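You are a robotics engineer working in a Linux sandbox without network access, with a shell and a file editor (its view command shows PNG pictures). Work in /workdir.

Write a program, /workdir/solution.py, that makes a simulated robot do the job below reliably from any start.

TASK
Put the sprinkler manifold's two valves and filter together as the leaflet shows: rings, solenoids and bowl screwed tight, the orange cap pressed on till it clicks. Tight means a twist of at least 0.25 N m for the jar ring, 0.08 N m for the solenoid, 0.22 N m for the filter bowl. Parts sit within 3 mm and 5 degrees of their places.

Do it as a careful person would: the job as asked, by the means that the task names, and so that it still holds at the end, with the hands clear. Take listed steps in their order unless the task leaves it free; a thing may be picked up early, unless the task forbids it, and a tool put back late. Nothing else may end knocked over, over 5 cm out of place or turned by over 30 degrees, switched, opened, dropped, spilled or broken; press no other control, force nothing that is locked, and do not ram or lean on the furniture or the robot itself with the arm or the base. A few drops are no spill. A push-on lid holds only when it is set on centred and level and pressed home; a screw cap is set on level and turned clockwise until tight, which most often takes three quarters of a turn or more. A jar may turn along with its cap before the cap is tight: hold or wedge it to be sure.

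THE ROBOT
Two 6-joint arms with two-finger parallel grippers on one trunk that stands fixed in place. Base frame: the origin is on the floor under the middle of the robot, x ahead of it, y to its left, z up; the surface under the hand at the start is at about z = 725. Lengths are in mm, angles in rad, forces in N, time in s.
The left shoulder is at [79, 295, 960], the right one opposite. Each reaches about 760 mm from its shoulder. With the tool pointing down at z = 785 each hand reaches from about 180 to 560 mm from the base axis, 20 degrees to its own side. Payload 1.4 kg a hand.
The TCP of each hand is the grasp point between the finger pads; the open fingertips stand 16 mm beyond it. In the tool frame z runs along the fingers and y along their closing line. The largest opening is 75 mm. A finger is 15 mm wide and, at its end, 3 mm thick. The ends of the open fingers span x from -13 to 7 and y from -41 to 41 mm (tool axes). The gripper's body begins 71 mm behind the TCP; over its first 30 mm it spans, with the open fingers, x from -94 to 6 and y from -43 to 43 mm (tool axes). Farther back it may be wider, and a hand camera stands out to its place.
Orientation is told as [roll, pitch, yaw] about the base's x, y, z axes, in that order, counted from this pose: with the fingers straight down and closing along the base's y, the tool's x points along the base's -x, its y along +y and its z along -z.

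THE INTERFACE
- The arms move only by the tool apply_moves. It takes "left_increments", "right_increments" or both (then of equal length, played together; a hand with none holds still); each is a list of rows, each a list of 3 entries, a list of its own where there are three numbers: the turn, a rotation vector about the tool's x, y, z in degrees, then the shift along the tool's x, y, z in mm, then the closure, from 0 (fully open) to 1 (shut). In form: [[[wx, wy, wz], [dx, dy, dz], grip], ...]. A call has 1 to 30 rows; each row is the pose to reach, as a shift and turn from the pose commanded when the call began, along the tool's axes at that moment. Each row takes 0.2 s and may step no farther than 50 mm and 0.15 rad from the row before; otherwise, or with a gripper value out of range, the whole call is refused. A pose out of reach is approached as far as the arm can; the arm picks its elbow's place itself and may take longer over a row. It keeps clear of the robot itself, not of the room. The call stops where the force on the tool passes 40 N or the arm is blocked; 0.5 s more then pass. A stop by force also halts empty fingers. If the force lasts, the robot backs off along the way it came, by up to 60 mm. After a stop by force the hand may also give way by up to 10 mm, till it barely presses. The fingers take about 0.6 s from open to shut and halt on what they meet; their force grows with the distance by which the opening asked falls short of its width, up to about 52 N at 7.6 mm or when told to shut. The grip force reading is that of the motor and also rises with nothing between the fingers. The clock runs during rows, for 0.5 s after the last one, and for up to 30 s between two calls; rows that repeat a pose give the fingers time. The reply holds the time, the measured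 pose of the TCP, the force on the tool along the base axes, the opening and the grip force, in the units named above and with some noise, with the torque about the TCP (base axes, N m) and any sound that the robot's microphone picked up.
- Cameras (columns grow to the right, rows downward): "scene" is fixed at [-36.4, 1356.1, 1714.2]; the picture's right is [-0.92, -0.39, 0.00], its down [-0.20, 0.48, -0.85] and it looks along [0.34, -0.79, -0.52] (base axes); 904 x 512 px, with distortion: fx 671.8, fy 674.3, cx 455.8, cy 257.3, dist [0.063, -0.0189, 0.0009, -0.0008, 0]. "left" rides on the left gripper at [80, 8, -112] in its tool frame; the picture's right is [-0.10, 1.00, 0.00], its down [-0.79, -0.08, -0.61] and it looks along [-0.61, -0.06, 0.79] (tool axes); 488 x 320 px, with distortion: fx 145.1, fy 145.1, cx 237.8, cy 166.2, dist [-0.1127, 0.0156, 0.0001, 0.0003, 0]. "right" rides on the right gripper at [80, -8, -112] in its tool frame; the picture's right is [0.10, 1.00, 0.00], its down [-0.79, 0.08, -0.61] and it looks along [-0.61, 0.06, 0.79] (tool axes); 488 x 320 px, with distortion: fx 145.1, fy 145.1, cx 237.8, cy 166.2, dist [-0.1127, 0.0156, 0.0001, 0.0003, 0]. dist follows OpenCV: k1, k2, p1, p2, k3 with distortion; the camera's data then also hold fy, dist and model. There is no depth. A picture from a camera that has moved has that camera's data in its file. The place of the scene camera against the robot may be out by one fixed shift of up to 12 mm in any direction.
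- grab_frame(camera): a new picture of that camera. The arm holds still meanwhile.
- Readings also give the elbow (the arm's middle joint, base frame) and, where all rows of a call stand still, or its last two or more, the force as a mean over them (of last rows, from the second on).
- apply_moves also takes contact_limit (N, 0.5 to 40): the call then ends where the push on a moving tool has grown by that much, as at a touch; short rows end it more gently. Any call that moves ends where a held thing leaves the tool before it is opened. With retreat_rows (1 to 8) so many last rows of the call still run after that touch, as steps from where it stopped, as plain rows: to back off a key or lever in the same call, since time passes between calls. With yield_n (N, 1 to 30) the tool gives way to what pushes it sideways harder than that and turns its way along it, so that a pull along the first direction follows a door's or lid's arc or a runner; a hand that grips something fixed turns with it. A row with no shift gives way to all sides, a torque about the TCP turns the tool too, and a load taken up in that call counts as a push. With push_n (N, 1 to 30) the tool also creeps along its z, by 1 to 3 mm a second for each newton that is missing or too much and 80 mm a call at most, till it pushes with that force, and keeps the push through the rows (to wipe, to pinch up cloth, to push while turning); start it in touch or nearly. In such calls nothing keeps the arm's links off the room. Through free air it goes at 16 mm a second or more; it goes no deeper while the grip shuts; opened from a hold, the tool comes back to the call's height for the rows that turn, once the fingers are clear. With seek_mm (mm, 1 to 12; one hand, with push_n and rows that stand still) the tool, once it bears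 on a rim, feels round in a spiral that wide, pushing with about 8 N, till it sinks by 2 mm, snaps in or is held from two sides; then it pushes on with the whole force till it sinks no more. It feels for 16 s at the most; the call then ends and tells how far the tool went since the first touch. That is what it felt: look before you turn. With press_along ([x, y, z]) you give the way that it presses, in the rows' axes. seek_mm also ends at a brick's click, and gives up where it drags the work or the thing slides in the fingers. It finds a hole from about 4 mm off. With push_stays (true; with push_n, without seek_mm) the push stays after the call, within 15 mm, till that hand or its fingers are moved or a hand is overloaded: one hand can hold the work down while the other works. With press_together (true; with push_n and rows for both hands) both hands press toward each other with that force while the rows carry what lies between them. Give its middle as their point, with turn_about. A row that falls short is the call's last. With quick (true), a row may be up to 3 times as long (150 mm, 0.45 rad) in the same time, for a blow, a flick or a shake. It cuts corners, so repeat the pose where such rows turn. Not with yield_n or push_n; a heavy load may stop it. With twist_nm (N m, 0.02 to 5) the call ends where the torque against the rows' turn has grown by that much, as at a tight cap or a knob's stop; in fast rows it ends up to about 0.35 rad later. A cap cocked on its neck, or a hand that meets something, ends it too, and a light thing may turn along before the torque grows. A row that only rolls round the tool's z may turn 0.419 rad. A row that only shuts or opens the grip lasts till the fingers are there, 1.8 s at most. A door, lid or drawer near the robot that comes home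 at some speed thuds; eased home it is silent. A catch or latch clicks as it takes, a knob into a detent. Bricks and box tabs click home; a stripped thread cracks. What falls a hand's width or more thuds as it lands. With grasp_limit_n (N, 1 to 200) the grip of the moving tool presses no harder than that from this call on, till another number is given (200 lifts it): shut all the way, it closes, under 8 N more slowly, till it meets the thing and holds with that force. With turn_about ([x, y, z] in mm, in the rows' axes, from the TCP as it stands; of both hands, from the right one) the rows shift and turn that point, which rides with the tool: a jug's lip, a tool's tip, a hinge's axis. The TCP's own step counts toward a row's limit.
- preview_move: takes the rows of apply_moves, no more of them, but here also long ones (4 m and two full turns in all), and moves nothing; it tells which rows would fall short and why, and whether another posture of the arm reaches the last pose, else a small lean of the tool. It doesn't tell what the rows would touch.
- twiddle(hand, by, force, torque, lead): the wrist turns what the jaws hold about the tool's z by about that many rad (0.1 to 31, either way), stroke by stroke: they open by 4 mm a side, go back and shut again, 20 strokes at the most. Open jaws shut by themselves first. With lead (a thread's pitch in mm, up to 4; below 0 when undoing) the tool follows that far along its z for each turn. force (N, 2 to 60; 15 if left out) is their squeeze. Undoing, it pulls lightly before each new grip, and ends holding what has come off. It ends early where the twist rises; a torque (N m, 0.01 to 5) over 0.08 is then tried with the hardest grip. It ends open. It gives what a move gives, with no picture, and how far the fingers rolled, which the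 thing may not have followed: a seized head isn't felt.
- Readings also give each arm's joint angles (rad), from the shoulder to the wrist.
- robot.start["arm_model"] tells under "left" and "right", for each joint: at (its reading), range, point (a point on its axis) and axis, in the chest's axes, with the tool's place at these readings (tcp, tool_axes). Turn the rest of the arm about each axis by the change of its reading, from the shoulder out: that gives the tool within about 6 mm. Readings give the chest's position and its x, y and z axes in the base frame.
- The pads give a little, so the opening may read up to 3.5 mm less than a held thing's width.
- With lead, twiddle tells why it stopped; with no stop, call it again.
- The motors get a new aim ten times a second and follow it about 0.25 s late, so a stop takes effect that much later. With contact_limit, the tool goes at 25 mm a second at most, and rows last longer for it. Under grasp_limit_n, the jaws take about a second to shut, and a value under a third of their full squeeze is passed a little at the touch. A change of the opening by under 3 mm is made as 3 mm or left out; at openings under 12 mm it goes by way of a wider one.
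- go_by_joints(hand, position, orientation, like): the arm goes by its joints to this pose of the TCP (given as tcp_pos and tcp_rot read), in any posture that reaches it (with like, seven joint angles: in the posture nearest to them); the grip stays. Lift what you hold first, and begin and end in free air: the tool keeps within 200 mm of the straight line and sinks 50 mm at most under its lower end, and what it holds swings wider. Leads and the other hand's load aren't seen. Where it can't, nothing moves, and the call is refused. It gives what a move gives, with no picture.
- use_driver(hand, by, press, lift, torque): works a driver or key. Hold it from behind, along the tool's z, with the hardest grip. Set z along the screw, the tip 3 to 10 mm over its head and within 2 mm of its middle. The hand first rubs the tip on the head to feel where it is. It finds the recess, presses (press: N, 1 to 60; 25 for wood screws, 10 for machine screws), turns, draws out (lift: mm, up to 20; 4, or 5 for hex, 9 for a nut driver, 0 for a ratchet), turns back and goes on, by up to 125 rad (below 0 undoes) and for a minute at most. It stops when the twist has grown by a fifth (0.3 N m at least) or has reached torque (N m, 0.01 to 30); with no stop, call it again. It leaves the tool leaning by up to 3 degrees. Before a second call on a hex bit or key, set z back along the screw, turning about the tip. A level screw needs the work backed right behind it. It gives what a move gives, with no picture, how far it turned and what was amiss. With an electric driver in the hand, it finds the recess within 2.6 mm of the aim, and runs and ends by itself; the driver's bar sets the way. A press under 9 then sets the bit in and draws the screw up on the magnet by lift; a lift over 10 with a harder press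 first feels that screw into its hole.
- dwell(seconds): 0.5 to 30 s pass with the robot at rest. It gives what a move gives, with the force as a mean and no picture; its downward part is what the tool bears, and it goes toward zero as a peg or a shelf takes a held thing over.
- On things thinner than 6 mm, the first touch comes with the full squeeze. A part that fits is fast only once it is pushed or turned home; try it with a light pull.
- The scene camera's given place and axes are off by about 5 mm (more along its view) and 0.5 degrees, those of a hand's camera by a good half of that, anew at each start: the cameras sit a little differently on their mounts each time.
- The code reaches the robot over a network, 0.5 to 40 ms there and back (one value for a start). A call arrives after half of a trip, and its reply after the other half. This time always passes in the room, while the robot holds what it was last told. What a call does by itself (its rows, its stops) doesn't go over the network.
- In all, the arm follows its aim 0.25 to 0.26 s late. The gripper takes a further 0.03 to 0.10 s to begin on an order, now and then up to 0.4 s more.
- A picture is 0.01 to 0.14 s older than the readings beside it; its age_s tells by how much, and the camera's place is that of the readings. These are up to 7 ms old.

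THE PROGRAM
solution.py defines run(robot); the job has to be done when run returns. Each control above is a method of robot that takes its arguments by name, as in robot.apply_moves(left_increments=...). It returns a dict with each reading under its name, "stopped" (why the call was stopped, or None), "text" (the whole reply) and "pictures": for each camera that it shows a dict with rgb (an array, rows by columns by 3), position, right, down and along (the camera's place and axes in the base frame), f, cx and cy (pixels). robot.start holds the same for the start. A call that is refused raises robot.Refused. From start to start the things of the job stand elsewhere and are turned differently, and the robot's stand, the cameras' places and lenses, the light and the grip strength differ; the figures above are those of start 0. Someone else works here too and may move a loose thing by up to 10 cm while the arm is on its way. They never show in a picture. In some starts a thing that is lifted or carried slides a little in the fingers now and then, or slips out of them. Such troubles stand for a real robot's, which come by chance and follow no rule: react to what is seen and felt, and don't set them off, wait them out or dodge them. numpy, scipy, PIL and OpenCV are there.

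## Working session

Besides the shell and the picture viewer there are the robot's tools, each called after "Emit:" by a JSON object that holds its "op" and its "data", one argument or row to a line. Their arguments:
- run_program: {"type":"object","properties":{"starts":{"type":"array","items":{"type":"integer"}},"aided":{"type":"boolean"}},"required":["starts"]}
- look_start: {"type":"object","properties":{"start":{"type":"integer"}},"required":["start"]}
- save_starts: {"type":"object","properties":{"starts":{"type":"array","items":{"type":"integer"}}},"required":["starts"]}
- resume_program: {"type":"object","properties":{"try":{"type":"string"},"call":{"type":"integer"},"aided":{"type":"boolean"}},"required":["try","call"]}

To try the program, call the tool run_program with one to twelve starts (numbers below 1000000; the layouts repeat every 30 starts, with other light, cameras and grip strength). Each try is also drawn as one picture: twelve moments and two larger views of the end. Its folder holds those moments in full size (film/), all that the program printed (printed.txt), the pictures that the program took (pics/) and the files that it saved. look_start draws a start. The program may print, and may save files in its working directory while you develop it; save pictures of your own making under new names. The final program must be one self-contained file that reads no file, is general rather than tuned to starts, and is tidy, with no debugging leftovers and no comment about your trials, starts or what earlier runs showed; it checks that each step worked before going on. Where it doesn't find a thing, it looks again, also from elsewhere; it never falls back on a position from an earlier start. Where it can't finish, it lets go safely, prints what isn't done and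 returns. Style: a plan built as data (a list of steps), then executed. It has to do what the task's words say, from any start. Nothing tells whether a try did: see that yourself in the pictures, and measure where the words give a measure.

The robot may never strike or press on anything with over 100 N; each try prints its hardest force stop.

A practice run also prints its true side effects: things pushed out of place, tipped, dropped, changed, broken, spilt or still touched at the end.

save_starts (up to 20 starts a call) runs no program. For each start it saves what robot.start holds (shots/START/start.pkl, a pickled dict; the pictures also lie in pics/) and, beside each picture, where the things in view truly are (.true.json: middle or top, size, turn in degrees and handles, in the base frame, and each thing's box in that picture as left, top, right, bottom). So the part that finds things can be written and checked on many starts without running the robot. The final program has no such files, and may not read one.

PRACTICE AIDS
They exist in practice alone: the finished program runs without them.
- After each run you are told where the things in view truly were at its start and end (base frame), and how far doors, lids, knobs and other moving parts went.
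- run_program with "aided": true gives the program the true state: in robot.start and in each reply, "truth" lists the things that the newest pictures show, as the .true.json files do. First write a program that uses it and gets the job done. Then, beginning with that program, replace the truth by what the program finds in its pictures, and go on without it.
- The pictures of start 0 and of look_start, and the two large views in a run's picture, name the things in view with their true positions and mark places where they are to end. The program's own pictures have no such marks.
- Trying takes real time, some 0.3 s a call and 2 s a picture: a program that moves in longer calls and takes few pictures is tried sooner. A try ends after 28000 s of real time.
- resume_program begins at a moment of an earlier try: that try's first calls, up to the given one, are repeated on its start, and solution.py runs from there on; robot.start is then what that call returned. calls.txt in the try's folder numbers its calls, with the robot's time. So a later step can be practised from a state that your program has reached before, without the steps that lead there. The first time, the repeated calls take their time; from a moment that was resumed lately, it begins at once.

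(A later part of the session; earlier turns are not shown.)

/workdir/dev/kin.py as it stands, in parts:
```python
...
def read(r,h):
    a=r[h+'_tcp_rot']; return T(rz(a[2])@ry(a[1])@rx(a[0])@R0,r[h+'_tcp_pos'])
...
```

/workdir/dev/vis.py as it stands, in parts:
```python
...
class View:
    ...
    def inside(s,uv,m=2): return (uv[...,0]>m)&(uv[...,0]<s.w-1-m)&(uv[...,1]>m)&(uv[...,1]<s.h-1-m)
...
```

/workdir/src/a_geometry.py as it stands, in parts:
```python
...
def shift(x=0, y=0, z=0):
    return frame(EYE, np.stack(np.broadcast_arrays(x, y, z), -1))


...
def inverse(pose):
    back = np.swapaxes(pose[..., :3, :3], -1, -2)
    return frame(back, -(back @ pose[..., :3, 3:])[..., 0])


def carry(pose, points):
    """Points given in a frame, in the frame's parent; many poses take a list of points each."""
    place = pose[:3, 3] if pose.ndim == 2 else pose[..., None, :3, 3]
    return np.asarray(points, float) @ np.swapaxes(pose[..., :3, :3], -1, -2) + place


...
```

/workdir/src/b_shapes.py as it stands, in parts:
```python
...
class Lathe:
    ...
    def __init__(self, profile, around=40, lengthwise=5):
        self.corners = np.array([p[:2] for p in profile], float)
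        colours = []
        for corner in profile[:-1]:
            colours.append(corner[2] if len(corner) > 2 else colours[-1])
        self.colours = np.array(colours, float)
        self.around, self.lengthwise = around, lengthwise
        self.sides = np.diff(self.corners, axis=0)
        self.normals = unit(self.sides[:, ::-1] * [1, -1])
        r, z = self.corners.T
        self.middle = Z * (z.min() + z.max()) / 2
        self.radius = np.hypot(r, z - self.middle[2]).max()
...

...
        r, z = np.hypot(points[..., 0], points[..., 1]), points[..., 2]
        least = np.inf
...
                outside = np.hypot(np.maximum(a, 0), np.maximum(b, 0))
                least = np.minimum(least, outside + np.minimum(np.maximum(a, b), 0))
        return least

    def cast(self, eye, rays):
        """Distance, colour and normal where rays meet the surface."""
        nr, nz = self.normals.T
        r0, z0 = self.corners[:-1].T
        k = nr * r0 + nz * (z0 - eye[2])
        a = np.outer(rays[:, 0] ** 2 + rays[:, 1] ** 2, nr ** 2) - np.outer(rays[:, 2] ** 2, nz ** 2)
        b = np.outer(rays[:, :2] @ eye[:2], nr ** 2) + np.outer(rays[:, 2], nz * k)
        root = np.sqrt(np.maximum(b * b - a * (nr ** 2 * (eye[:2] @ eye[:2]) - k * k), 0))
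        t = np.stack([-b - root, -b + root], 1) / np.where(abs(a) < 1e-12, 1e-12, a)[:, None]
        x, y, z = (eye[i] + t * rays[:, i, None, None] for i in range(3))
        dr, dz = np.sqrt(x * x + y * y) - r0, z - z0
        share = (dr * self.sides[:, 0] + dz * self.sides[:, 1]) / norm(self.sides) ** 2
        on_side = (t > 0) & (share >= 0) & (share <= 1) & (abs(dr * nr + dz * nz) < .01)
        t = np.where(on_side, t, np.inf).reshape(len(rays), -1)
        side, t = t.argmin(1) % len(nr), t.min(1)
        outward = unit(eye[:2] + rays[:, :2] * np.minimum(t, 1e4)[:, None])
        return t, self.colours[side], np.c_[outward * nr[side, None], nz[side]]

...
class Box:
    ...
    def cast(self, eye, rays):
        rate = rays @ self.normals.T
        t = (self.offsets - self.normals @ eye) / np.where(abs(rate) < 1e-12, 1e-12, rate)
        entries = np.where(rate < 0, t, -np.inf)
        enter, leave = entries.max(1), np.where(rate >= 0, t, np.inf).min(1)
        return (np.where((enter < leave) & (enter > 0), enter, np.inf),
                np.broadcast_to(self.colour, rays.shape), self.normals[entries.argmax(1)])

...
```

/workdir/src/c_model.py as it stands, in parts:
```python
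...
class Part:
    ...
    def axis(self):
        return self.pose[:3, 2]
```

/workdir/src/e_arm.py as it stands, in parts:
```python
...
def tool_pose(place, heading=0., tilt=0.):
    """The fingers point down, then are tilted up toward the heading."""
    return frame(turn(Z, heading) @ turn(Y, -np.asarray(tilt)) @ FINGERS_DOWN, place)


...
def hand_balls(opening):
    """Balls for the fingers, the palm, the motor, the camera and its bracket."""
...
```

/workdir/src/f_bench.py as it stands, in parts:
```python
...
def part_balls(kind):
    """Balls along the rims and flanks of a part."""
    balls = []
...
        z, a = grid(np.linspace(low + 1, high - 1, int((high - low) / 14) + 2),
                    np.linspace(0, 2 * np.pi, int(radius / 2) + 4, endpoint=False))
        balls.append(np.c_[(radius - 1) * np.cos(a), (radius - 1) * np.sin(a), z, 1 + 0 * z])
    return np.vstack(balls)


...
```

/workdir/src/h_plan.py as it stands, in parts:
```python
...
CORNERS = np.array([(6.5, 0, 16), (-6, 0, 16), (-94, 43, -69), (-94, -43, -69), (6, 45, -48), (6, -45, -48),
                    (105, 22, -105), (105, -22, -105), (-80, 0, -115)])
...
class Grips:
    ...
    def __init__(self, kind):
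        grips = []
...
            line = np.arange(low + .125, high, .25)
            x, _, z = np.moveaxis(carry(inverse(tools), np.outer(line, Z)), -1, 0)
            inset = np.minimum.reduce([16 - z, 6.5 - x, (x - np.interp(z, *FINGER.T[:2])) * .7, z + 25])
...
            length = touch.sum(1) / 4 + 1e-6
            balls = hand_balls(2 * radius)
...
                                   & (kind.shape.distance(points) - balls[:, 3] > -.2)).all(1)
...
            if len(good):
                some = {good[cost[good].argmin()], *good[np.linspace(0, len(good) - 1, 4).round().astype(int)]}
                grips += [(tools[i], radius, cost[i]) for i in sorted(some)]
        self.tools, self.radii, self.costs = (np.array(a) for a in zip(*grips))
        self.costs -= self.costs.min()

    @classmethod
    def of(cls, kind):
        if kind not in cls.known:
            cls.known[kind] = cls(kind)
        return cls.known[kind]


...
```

```bash
cd /workdir/src && python - <<'E'
s=open('b_shapes.py').read()
a=s.index("        self.drums = ");b=s.index("    def cast(self, eye, rays):")
s=s[:a]+'''        self.drums, levels = [], np.unique(z)
        walls = np.maximum(r[:-1], r[1:])
        for low, high in zip(levels, levels[1:]):
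            rising, falling = (z[:-1] <= low) & (z[1:] >= high), (z[:-1] >= high) & (z[1:] <= low)
            drum = [walls[rising].max(), walls[falling].max(initial=-99), low, high]
            if self.drums and self.drums[-1][:2] == drum[:2]:
                drum[2] = self.drums.pop()[2]
            self.drums.append(drum)

    def distance(self, points, wider_than=0):
        """How far points are from the body, taken as a stack of drums; negative inside."""
        r, z = np.hypot(points[..., 0], points[..., 1]), points[..., 2]
        least = np.inf
        for outer, inner, low, high in self.drums:
            if outer > wider_than:
                a, b = np.maximum(r - outer, inner - r), np.maximum(low - z, z - high)
                outside = np.hypot(np.maximum(a, 0), np.maximum(b, 0))
                least = np.minimum(least, outside + np.minimum(np.maximum(a, b), 0))
        return least

'''+s[b:]
open('b_shapes.py','w').write(s)
s=open('f_bench.py').read()
s=s.replace("for radius, low, high in kind.shape.drums:","for radius, _, low, high in kind.shape.drums:")
open('f_bench.py','w').write(s)
s=open('h_plan.py').read()
a=s.index("        grips = []");b=s.index("    @classmethod")
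s=s[:a]+'''        grips = []
        for (radius, low, high), tilt, beyond in product(kind.bands, np.arange(-180, 180, 5) * DEG, (3.2, 6, 9)):
            # The fingertips reach that far beyond the part's axis.
            tool, forward = tool_pose(np.zeros(3), 0., tilt), 1 if tilt >= 0 else -1
            tips = carry(tool, CORNERS[:2])
            heights = np.arange(low - 10, high + 10, max((high - low) / 25, .5)) - tips[:, 2].mean()
            tools = shift(forward * (beyond - (forward * tips[:, 0]).max()), 0, heights) @ tool
            line = np.arange(low + .125, high, .25)
            x, _, z = np.moveaxis(carry(inverse(tools), np.outer(line, Z)), -1, 0)
            inset = np.minimum.reduce([16 - z, 6.5 - x, (x - np.interp(z, *FINGER.T[:2])) * .7, z + 25])
            touch = np.clip(inset / 4, 0, 1)
            length = touch.sum(1) / 4 + 1e-6
            balls = hand_balls(2 * radius)
            points = carry(tools, balls[:, :3])
            good = np.flatnonzero(((kind.shape.distance(points, radius + .5) - balls[:, 3] > 1.2)
                                   & (kind.shape.distance(points) - balls[:, 3] > -.2)).all(1)
                                  & (length > min(2.4, .15 * (high - low))))
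            cost = (5 / np.clip(length, 1.5, 14) + abs(touch @ line / (4 * length) - kind.length / 2) / 60
                    + 2 / np.clip(inset.max(1), 1.5, 6))
            if len(good):
                some = {good[cost[good].argmin()], *good[np.linspace(0, len(good) - 1, 4).round().astype(int)]}
                grips += [(tools[i], radius, cost[i]) for i in sorted(some)]
        self.tools, self.radii, self.costs = (np.array(a) for a in zip(*grips))
        self.costs -= self.costs.min()

'''+s[b:]
open('h_plan.py','w').write(s)
E
cd ../dev; timeout 550 python t16.py 0 4 > ../tmp/o0 2>&1 & timeout 550 python t16.py 1 4 > ../tmp/o1 2>&1; wait; cat ../tmp/o0 ../tmp/o1
```

```text
0 [590.  50.] dia:1L40 dia:1L45 spr:1L45 spr:1R45 bon:0L55 bon:0L55 rin:1L45 rin:3L45 plu:2R55 plu:2R55 sol:0L70 sol:4R50 gas:6L55 scr:1R60 bow:3R-45L55 cap:2L45 12
4 [ 540. -100.] dia:1R30 dia:3R55 spr:3L45 spr:1R25 bon:0R50 bon:0R50 rin:1L45 rin:2R50 plu:2R25 plu:2R25 sol:2R60 sol:1R60 gas:2R35 scr:0R55 bow:3R-50L55 cap:2R45 14
8 [590.  50.] dia:1L40 dia:1L45 spr:1L45 spr:1R45 bon:0L50 bon:0L55 rin:1L45 rin:3L45R45 plu:3L80 plu:2R55 sol:3R135L70 sol:4L55 gas:6L55 scr:3R60 bow:3R140L65 cap:2L45 11
12 [540.   0.] dia:1R40 dia:1R30 spr:1L45 spr:1R30 bon:0L50 bon:0L55 rin:1L45 rin:3L45 plu:2L55 plu:2R25 sol:0L70 sol:1R70 gas:3R45 scr:0R55 bow:1R75 cap:2L45 10
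16 [ 540. -100.] dia:1R30 dia:1R40 spr:1R25 spr:1R25 bon:0L55 bon:0R50 rin:1L45 rin:3R50 plu:2R25 plu:2R25 sol:1R80 sol:0R70 gas:2R35 scr:FAIL(9s) bow:1R55 cap:2R45 19
20 [540.  50.] dia:1L30 dia:1L40 spr:3L-40 spr:1R40 bon:0L40 bon:0L55 rin:1L50 rin:1L45 plu:2R55 plu:2R55 sol:1R65 sol:0R65 gas:3L45 scr:0R55 bow:2R70 cap:2L45 10
24 [590.  50.] dia:1L40 dia:1L45 spr:1L45 spr:1R45 bon:0L55 bon:0L55 rin:1L45 rin:3L45R45 plu:2L55 plu:2R55 sol:0L70 sol:1R65 gas:6L55 scr:0L60 bow:3R140L65 cap:2L45 9
28 [540. -50.] dia:1L40 dia:1R35 spr:3R-45 spr:1R25 bon:0R50 bon:0R50 rin:1L45 rin:3L40R40 plu:2R45 plun? sol:3R-45L55 sol:1R65 gas:2R40 scr:0R55 bow:3R130L65 cap:2L45 14
1 [ 590. -100.] dia:1R45 dia:1R40 spr:1R40 spr:1R40 bon:0R50 bon:0R50 rin:FAIL(1s) rin:3L45R45 plu:2R55 plu:2R45 sol:0R70 sol:0R75 gas:3R40 scr:0R55 bow:3R-50L55 cap:2R45 15
5 [590.  50.] dia:1L40 dia:1R45 spr:1L45 spr:1R40 bon:0L45 bon:0L55 rin:5L50 rin:3L45R45 plu:2R55 plu:2R55 sol:1R70 sol:0R70 gas:6L55 scr:1R60 bow:4R140L65 cap:2L45 8
9 [540.  50.] dia:1L30 dia:1L40 spr:1L30 spr:1R45 bon:0L30 bon:0L55 rin:1L45 rin:1L45 plu:2L55 plu:2R55 sol:0R70 sol:0R75 gas:3L45 scr:0R55 bow:1R70 cap:2L45 10
13 [590. -50.] dia:1R45 dia:1R40 spr:1R45 spri? bon:0L55 bon:1R55 rin:2L50 rin:3L45R45 plu:2R55 plu:2R55 sol:3R140L70 sol:1R65 gas:3R45 scr:0R55 bow:1R70 cap:2R50 9
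17 [ 540. -100.] dia:1R30 dia:1R25 spr:1R30 spr:1R25 bon:0R50 bon:0R50 rin:1R50 rin:2R50 plu:2R25 plu:2R25 sol:0L75 sol:3R-45R30 gas:2R35 scr:0R55 bow:3R-55L55 cap:2R45 18
21 [540. -50.] dia:1L40 dia:1R40 spr:1R30 spr:1R30 bon:0R30 bon:0R50 rin:1L50 rin:3L40R45 plu:2R45 plun? sol:0L70 sol:1R65 gas:2R40 scr:0R55 bow:2R75 cap:2L45 9
25 [540.  50.] dia:1L30 dia:1L40 spr:1L30 spr:2L50 bon:0R50 bon:0L55 rin:1L45 rin:1L45 plu:5R60 plu:2R55 sol:0L70 sol:1L65 gas:3L45 scr:0R55 bow:4R135L60 cap:2L45 13
29 [540.   0.] dia:1L35 dia:1R40 spr:1L45 spr:1R35 bon:0L55 bon:0L55 rin:1L45 rin:3L45 plu:2R55 plu:2R25 sol:0R70 sol:3R-45L55 gas:3R45 scr:0R55 bow:3R140L60 cap:2L45 15
```

```bash
cd /workdir; ls; ls src dev runs; wc -l src/*
```

```text
dev
pics
runs
shots
solution.py
src
start0
tmp
dev:
__pycache__
ba.py
build.py
harness.py
kin.py
leaf.py
mock.py
model.py
rig.py
t1.py
t10.py
t11.py
t12.py
t13.py
t14.py
t15.py
t16.py
t2.py
t3.py
t4.py
t5.py
t6.py
t7.py
t8.py
t9.py
util.py
vis.py

runs:
002_start1
004_start0
005_start0
006_start0
006_start11
006_start3
007_start0
008_start27
008_start8
009_start27
009_start8

src:
a_geometry.py
b_shapes.py
c_model.py
d_vision.py
e_arm.py
f_bench.py
h_plan.py
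  106 src/a_geometry.py
  145 src/b_shapes.py
  123 src/c_model.py
  154 src/d_vision.py
  281 src/e_arm.py
  253 src/f_bench.py
  208 src/h_plan.py
 1270 total
```

```bash
cd /workdir; cat src/a_geometry.py src/b_shapes.py src/c_model.py
```

```text
"""Put the sprinkler manifold together: two valves and a filter, in the order of the leaflet.

The board and the manifold are the landmarks: every hand picture is fitted to their model, which
calibrates the soft arms as they work. All parts are bodies of revolution. Each is found in the
pictures, stood up or passed to the other hand by way of the bench where need be, set in its
place, screwed or pressed home, and looked at again.

Lengths are in mm and angles in rad; poses are 4 x 4 matrices in the frame of the bench.
"""
from dataclasses import dataclass, field
from itertools import product

import cv2
import numpy as np
from scipy.spatial.transform import Rotation


class Trouble(Exception):
    """A step has gone wrong; it may be tried again."""


# ---------------------------------------------------------------- geometry

X, Y, Z = EYE = np.eye(3)
DEG = np.pi / 180


def norm(v):
    return np.linalg.norm(v, axis=-1)


def unit(v):
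    return v / (norm(v)[..., None] + 1e-12)


def grid(*axes):
    """All combinations of the values, one array for each axis."""
    return [a.ravel() for a in np.meshgrid(*axes, indexing="ij")]


def turn(axis, angle):
    """Rotation matrices about one unit axis."""
    k, angle = np.cross(EYE, axis), np.asarray(angle)[..., None, None]
    return EYE + np.sin(angle) * k + (1 - np.cos(angle)) * (k @ k)


def rotvec(rotation):
    return Rotation.from_matrix(rotation).as_rotvec()


def frame(rotation=EYE, place=(0, 0, 0)):
    pose = np.zeros(np.broadcast_shapes(np.shape(rotation)[:-2], np.shape(place)[:-1]) + (4, 4))
    pose[..., :3, :3], pose[..., :3, 3], pose[..., 3, 3] = rotation, place, 1
    return pose


def shift(x=0, y=0, z=0):
    return frame(EYE, np.stack(np.broadcast_arrays(x, y, z), -1))


def moved(pose, offset):
    return frame(pose[..., :3, :3], pose[..., :3, 3] + offset)


def inverse(pose):
    back = np.swapaxes(pose[..., :3, :3], -1, -2)
    return frame(back, -(back @ pose[..., :3, 3:])[..., 0])


def carry(pose, points):
    """Points given in a frame, in the frame's parent; many poses take a list of points each."""
    place = pose[:3, 3] if pose.ndim == 2 else pose[..., None, :3, 3]
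    return np.asarray(points, float) @ np.swapaxes(pose[..., :3, :3], -1, -2) + place


def twist(x, centre=np.zeros(3)):
    """The motion that turns by x[:3] about the centre and shifts by x[3:]."""
    rotation = Rotation.from_rotvec(x[..., :3]).as_matrix()
    return frame(rotation, centre - rotation @ centre + x[..., 3:])


def untwist(motion, centre):
    return np.r_[rotvec(motion[:3, :3]), carry(motion, centre) - centre]


def along(axis, place=(0, 0, 0)):
    """Frames whose z is the axis."""
    heading = np.arctan2(axis[..., 1], axis[..., 0])
    return frame(turn(Z, heading) @ turn(Y, np.arccos(np.clip(axis[..., 2], -1, 1))), place)


def angle_between(a, b):
    return np.arccos(np.clip((a * b).sum(-1), -1, 1))


def spread(turns, shifts, axes=EYE):
    """The covariance of a twist, from its deviations about and along some axes."""
    sigma = np.r_[np.broadcast_to(turns, 3), np.broadcast_to(shifts, 3)]
    root = np.kron(np.eye(2), axes) * sigma
    return root @ root.T


def between(a, b, count):
    """Evenly spaced poses after a, up to b."""
    share = np.arange(1, count + 1)[:, None] / count
    return twist(share * untwist(b @ inverse(a), a[:3, 3]), a[:3, 3]) @ a
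# ---------------------------------------------------------------- shapes

class Lathe:
    """A body of revolution about z. Its profile runs anticlockwise through (r, z) or
    (r, z, colour); a colour holds from that corner on."""

    def __init__(self, profile, around=40, lengthwise=5):
        self.corners = np.array([p[:2] for p in profile], float)
        colours = []
        for corner in profile[:-1]:
            colours.append(corner[2] if len(corner) > 2 else colours[-1])
        self.colours = np.array(colours, float)
        self.around, self.lengthwise = around, lengthwise
        self.sides = np.diff(self.corners, axis=0)
        self.normals = unit(self.sides[:, ::-1] * [1, -1])
        r, z = self.corners.T
        self.middle = Z * (z.min() + z.max()) / 2
        self.radius = np.hypot(r, z - self.middle[2]).max()
        self.drums, levels = [], np.unique(z)
        walls = np.maximum(r[:-1], r[1:])
        for low, high in zip(levels, levels[1:]):
            rising, falling = (z[:-1] <= low) & (z[1:] >= high), (z[:-1] >= high) & (z[1:] <= low)
            drum = [walls[rising].max(), walls[falling].max(initial=-99), low, high]
            if self.drums and self.drums[-1][:2] == drum[:2]:
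                drum[2] = self.drums.pop()[2]
            self.drums.append(drum)

    def distance(self, points, wider_than=0):
        """How far points are from the body, taken as a stack of drums; negative inside."""
        r, z = np.hypot(points[..., 0], points[..., 1]), points[..., 2]
        least = np.inf
        for outer, inner, low, high in self.drums:
            if outer > wider_than:
                a, b = np.maximum(r - outer, inner - r), np.maximum(low - z, z - high)
                outside = np.hypot(np.maximum(a, 0), np.maximum(b, 0))
                least = np.minimum(least, outside + np.minimum(np.maximum(a, b), 0))
        return least

    def cast(self, eye, rays):
        """Distance, colour and normal where rays meet the surface."""
        nr, nz = self.normals.T
        r0, z0 = self.corners[:-1].T
        k = nr * r0 + nz * (z0 - eye[2])
        a = np.outer(rays[:, 0] ** 2 + rays[:, 1] ** 2, nr ** 2) - np.outer(rays[:, 2] ** 2, nz ** 2)
        b = np.outer(rays[:, :2] @ eye[:2], nr ** 2) + np.outer(rays[:, 2], nz * k)
        root = np.sqrt(np.maximum(b * b - a * (nr ** 2 * (eye[:2] @ eye[:2]) - k * k), 0))
        t = np.stack([-b - root, -b + root], 1) / np.where(abs(a) < 1e-12, 1e-12, a)[:, None]
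        x, y, z = (eye[i] + t * rays[:, i, None, None] for i in range(3))
        dr, dz = np.sqrt(x * x + y * y) - r0, z - z0
        share = (dr * self.sides[:, 0] + dz * self.sides[:, 1]) / norm(self.sides) ** 2
        on_side = (t > 0) & (share >= 0) & (share <= 1) & (abs(dr * nr + dz * nz) < .01)
        t = np.where(on_side, t, np.inf).reshape(len(rays), -1)
        side, t = t.argmin(1) % len(nr), t.min(1)
        outward = unit(eye[:2] + rays[:, :2] * np.minimum(t, 1e4)[:, None])
        return t, self.colours[side], np.c_[outward * nr[side, None], nz[side]]

    def outline(self, eye):
        """Points, directions and lengths of the rims and of the flanks as seen from the eye."""
        rims = self.corners[self.corners[:, 0] > 0]
        r, z = np.repeat(rims, self.around, 0).T
        a = np.tile(np.arange(self.around) * 2 * np.pi / self.around, len(rims))
        pieces = [(np.c_[r * np.cos(a), r * np.sin(a), z], np.c_[-np.sin(a), np.cos(a), 0 * a],
                   r * 2 * np.pi / self.around)]
        n = self.lengthwise
        for corner, side, normal in zip(self.corners, self.sides, self.normals):
            if normal[0] > .05:
                reach = corner[0] + normal[1] / normal[0] * (corner[1] - eye[2])
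                half = np.arccos(np.clip(reach / (norm(eye[:2]) + 1e-9), -1, 1))
                for a in np.arctan2(eye[1], eye[0]) + np.array([half, -half]):
                    plane = np.array([[np.cos(a), np.sin(a), 0], Z])
                    pieces.append(((corner + (np.arange(n)[:, None] + .5) / n * side) @ plane,
                                   np.tile(unit(side) @ plane, (n, 1)), np.full(n, norm(side) / n)))
        return [np.concatenate(p) for p in zip(*pieces)]


class Box:
    """A block between two values of x, y and z; a slope (normal, offset) may cut a piece off."""

    def __init__(self, x, y, z, colour=(np.nan,) * 3, counts=(8, 8, 1), slopes=()):
        low, high = np.sort([x, y, z]).T.astype(float)
        self.middle, self.half, self.radius = (low + high) / 2, (high - low) / 2, norm(high - low) / 2
        self.colour, self.counts = np.array(colour, float), counts
        self.normals = np.vstack([EYE, -EYE] + [s[0] for s in slopes])
        self.offsets = np.r_[high, -low, [s[1] for s in slopes]]

    def distance(self, points):
        beyond = abs(points - self.middle) - self.half
        return norm(np.maximum(beyond, 0)) + np.minimum(beyond.max(-1), 0)

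    def cast(self, eye, rays):
        rate = rays @ self.normals.T
        t = (self.offsets - self.normals @ eye) / np.where(abs(rate) < 1e-12, 1e-12, rate)
        entries = np.where(rate < 0, t, -np.inf)
        enter, leave = entries.max(1), np.where(rate >= 0, t, np.inf).min(1)
        return (np.where((enter < leave) & (enter > 0), enter, np.inf),
                np.broadcast_to(self.colour, rays.shape), self.normals[entries.argmax(1)])

    def outline(self, eye):
        pieces = []
        for i, n in enumerate(self.counts):
            spans = [(-1, 1)] * 3
            spans[i] = (2 * np.arange(n) + 1) / n - 1
            pieces.append((self.middle + np.stack(grid(*spans), 1) * self.half,
                           np.tile(EYE[i], (4 * n, 1)), np.full(4 * n, 2 * self.half[i] / n)))
        return [np.concatenate(p) for p in zip(*pieces)]


def placed(pose, bodies):
    """A body is a pair of shape and pose."""
    return [(shape, pose @ own) for shape, own in bodies]


def cast(bodies, eye, rays):
    """Distance, shaded colour and number of the first body that each ray meets."""
    depth, colour = np.full(len(rays), np.inf), np.full(rays.shape, np.nan)
    owner = np.full(len(rays), -1)
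    for i, (shape, pose) in enumerate(bodies):
        middle = carry(pose, shape.middle) - eye
        ahead = rays @ middle
        near = np.flatnonzero((middle @ middle - ahead ** 2 < shape.radius ** 2)
                              & (ahead - shape.radius < depth) & (ahead + shape.radius > 0))
        if len(near):
            t, paint, normal = shape.cast((eye - pose[:3, 3]) @ pose[:3, :3], rays[near] @ pose[:3, :3])
            hit = t < depth[near]
            near = near[hit]
            depth[near], owner[near] = t[hit], i
            colour[near] = paint[hit] * (.78 + .22 * normal[hit] @ pose[2, :3])[:, None]
    return depth, colour, owner


def gaps(bodies, points, radii, far=30):
    """The room between each ball and the bodies, told up to far."""
    flat = points.reshape(-1, 3)
    radii = np.broadcast_to(radii, points.shape[:-1]).ravel()
    room = np.full(len(flat), float(far))
    low, high = flat.min(0) - radii.max() - far, flat.max(0) + radii.max() + far
    squares = (flat * flat).sum(1)
    for shape, pose in bodies:
        middle = carry(pose, shape.middle)
        if norm(middle - np.clip(middle, low, high)) < shape.radius:
            near = np.flatnonzero(squares - 2 * flat @ middle + middle @ middle
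                                  < (shape.radius + radii + far) ** 2)
            local = (flat[near] - pose[:3, 3]) @ pose[:3, :3]
            room[near] = np.minimum(room[near], shape.distance(local) - radii[near])
    return room.reshape(points.shape[:-1])
# ---------------------------------------------------------------- the bench and the parts

WOOD, CLOTH, PLATE, CLEAT = (185, 150, 100), (105, 125, 102), (62, 66, 76), (160, 112, 68)
HOUSING, PIPE, LABEL, PEG = (42, 46, 42), (205, 203, 198), (175, 170, 160), (150, 112, 70)
RED, WHITE, GREY, GREEN = (165, 52, 42), (200, 200, 195), (105, 108, 112), (42, 100, 55)
BLACK, YELLOW, MESH, ORANGE = (36, 36, 36), (200, 165, 25), (105, 95, 78), (205, 95, 25)
BLUE, STEEL, HOLE, RUST = (40, 75, 145), (165, 165, 162), (14, 14, 14), (110, 45, 5)
SHADE, MIRROR = (50, 52, 55), (np.nan,) * 3

# The board's frame has its origin in the middle of its top; the manifold's frame is the same
# when it stands midway between its cleats.
BOARD_TOP, BOARD_HALF, BOARD_THICK = 737, (140, 325), 12
PORTS = {"middle valve": (40, 0), "right valve": (40, -86), "filter": (40, 86)}
PEGS = [(-92, 128, 4.7, 6.2), (-92, 80, 4.7, 6.2), (-92, -87.8, 4.1, 13.5),
        (-92, -149.8, 4.1, 13.5), (-8, -286.2, 9.1, 9)]
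GASKET_STAND = (-8, -212, 8)


def board_bodies():
    (x, y), here = BOARD_HALF, frame()
    bodies = [(Box((-x, x), (-y, y), (-BOARD_THICK, 0), WOOD, (40, 90, 1)), here),
              (Box((-23.8, -13), (-30, 30), (0, 5.8), CLEAT, (4, 14, 2)), here)]
    bodies += [(Box((15.3, 75.3), (123 * s, 133.8 * s), (0, 5.8), CLEAT, (14, 4, 2)), here)
               for s in (1, -1)]
    bodies += [(Lathe([(r, 0, PEG), (r, h), (0, h)], 12, 2), shift(x, y)) for x, y, r, h in PEGS]
    socket = Lathe([(8.3, 0, PEG), (8.3, 8.3), (4.1, 8.3, (50, 35, 20)), (4.1, 0), (0, 0)], 16, 2)
    stand = Lathe([(22.5, 0, PEG), (22.5, 8), (19.8, 8), (19.8, 12, CLEAT), (0, 12)], 24, 1)
    return bodies + [(socket, shift(-92, 22)), (socket, shift(-92, -26)),
                     (stand, shift(*GASKET_STAND[:2]))]


def manifold_bodies():
    valve = Lathe([(24.8, 5, HOUSING), (24.8, 50), (21.4, 50), (21.4, 43), (15.4, 43, HOLE),
                   (15.4, 30), (8.8, 30), (8.8, 34.8, (130, 130, 128)), (4.6, 34.8, HOLE), (0, 34.8)])
    head = Lathe([(20.1, 5, HOUSING), (20.1, 33), (24.4, 33), (24.4, 37), (20.1, 37), (20.1, 50),
                  (13.1, 50, HOLE), (13.1, 20), (0, 20)])
    outlet = Lathe([(0, 0, HOUSING), (14, 0), (14, 11), (12.5, 11), (12.5, 75)], 24)
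    pipe = [(0, -109, PIPE), (16, -109)]
    for start in (-64.4, 21.6):
        pipe += [(16, start), (12.6, start), (12.6, start + 42.8), (16, start + 42.8)]
    pipe = Lathe(pipe + [(16, 107.7), (0, 107.7)], 20, 8)
    bodies = [(Box((-12, 102), (-122, 122), (0, 5), PLATE, (25, 50, 1)), frame()),
              (pipe, frame(turn(X, -90 * DEG), (86.3, 0, 21)))]
    for name, (x, y) in PORTS.items():
        bodies += [(head if name == "filter" else valve, shift(x, y)),
                   (outlet, frame(turn(Y, 90 * DEG), (-9.7, y, 21))),
                   (Box((-6.6, 2.2), (y - 35.2, y - 16.6), (5, 5.2), LABEL, (4, 6, 1)), frame())]
    return bodies


BOARD, MANIFOLD = board_bodies(), manifold_bodies()
TABLE = [(Box((-330, 330), (-600, 600), (-60, -BOARD_THICK), CLOTH), frame())]
# Room that is left to the leaflet behind the board and to the tray and the cloths beside it.
SURROUNDINGS = [(Box((0, 30), (-185, 260), (0, 320)), frame(turn(Y, 15 * DEG), (148, 0, -12))),
                (Box((-200, 200), (345, 650), (-12, 35)), frame()),
                (Box((-200, 300), (-650, -370), (-12, 20)), frame())]


@dataclass(eq=False)
class Kind:
    """A kind of part. Its frame has the origin at its foot and z along its axis."""
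    name: str
    count: int
    shape: Lathe
    bands: tuple                # where it may be held: (radius, from z, to z)
    squeeze: float              # N
    reversible: bool = False    # both ends are alike

    @property
    def length(self):
        return 2 * self.shape.middle[2]

    @property
    def radius(self):
        return self.shape.corners[:, 0].max()


DIAPHRAGM = Kind("diaphragm", 2, Lathe([
    (0, 0, WHITE), (9, 0), (9, 8, RED), (20.9, 8), (20.9, 11), (9.6, 11, WHITE), (9.6, 19.3),
    (4.55, 19.3), (4.55, 26), (0, 26)]), ((9.6, 11, 19.3),), 20)
SPRING = Kind("spring", 2, Lathe([
    (5.3, 0, STEEL), (6.8, 0), (6.8, 18), (5.3, 18), (5.3, 0)], 24), ((6.8, 0, 18),), 8, True)
BONNET = Kind("bonnet", 2, Lathe([
    (0, 20, SHADE), (13, 20), (13, 0, GREY), (20.9, 0), (20.9, 6), (16.3, 6), (16.3, 28.3),
    (12.4, 28.3), (12.4, 46), (8.2, 46, SHADE), (8.2, 37, HOLE), (0, 37)]),
    ((16.3, 6, 28.3), (12.4, 28.3, 46)), 25)
RING = Kind("jar ring", 2, Lathe([
    (25.3, 0, GREEN), (29.4, 0), (29.4, 17.5), (16.9, 17.5), (16.9, 15, (20, 45, 25)), (25.3, 15),
    (25.3, 0)]), ((29.4, 0, 17.5),), 25)
PLUNGER = Kind("plunger", 2, Lathe([
    (0, 0, STEEL), (3, 0), (4, 1, MIRROR), (4, 29, STEEL), (3, 30), (0, 30)], 16),
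    ((4, 1, 29),), 15, True)
SOLENOID = Kind("solenoid", 2, Lathe([
    (0, 6, HOLE), (4.4, 6), (4.4, 0, BLACK), (7.4, 0), (7.4, 8.5), (12.55, 8.5),
    (12.55, 20.4, YELLOW), (12.55, 37, BLACK), (12.55, 46), (0, 46)], 32), ((12.55, 8.5, 46),), 25)
GASKET = Kind("gasket", 1, Lathe([
    (20.5, 0, BLUE), (25.1, 0), (25.1, 3.8), (20.5, 3.8), (20.5, 0)]), ((25.1, 0, 3.8),), 4, True)
SCREEN = Kind("filter screen", 1, Lathe([
    (9.9, 0, YELLOW), (12.65, 0), (12.65, 7), (12.3, 7, MESH), (12.3, 63, YELLOW), (12.65, 63),
    (12.65, 70), (9.9, 70, SHADE), (9.9, 0)], 32, 8), ((12.65, 0, 70),), 10, True)
BOWL = Kind("filter bowl", 1, Lathe([
    (0, 70, HOLE), (16, 70), (16, 15), (21, 15), (21, 0, BLACK), (24.1, 0), (24.1, 17.8), (18.9, 17.8),
    (18.9, 78), (15, 80), (7.5, 80), (7.5, 91), (0, 91)], 40, 8), ((18.9, 17.8, 78),), 35)
CAP = Kind("orange cap", 1, Lathe([
    (0, 12, RUST), (7.8, 12), (7.8, 0, ORANGE), (11.8, 0), (11.8, 15), (0, 15)], 32),
    ((11.8, 0, 15),), 25)
KINDS = [DIAPHRAGM, SPRING, BONNET, RING, PLUNGER, SOLENOID, GASKET, SCREEN, BOWL, CAP]


@dataclass(eq=False)
class Part:
    kind: Kind
    pose: np.ndarray            # on the bench, or in the manifold's frame once it is fitted
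    port: str = None            # where it is fitted
    views: list = field(default_factory=list)   # pictures of it where it lies now

    @property
    def middle(self):
        return carry(self.pose, self.kind.shape.middle)

    @property
    def axis(self):
        return self.pose[:3, 2]
```

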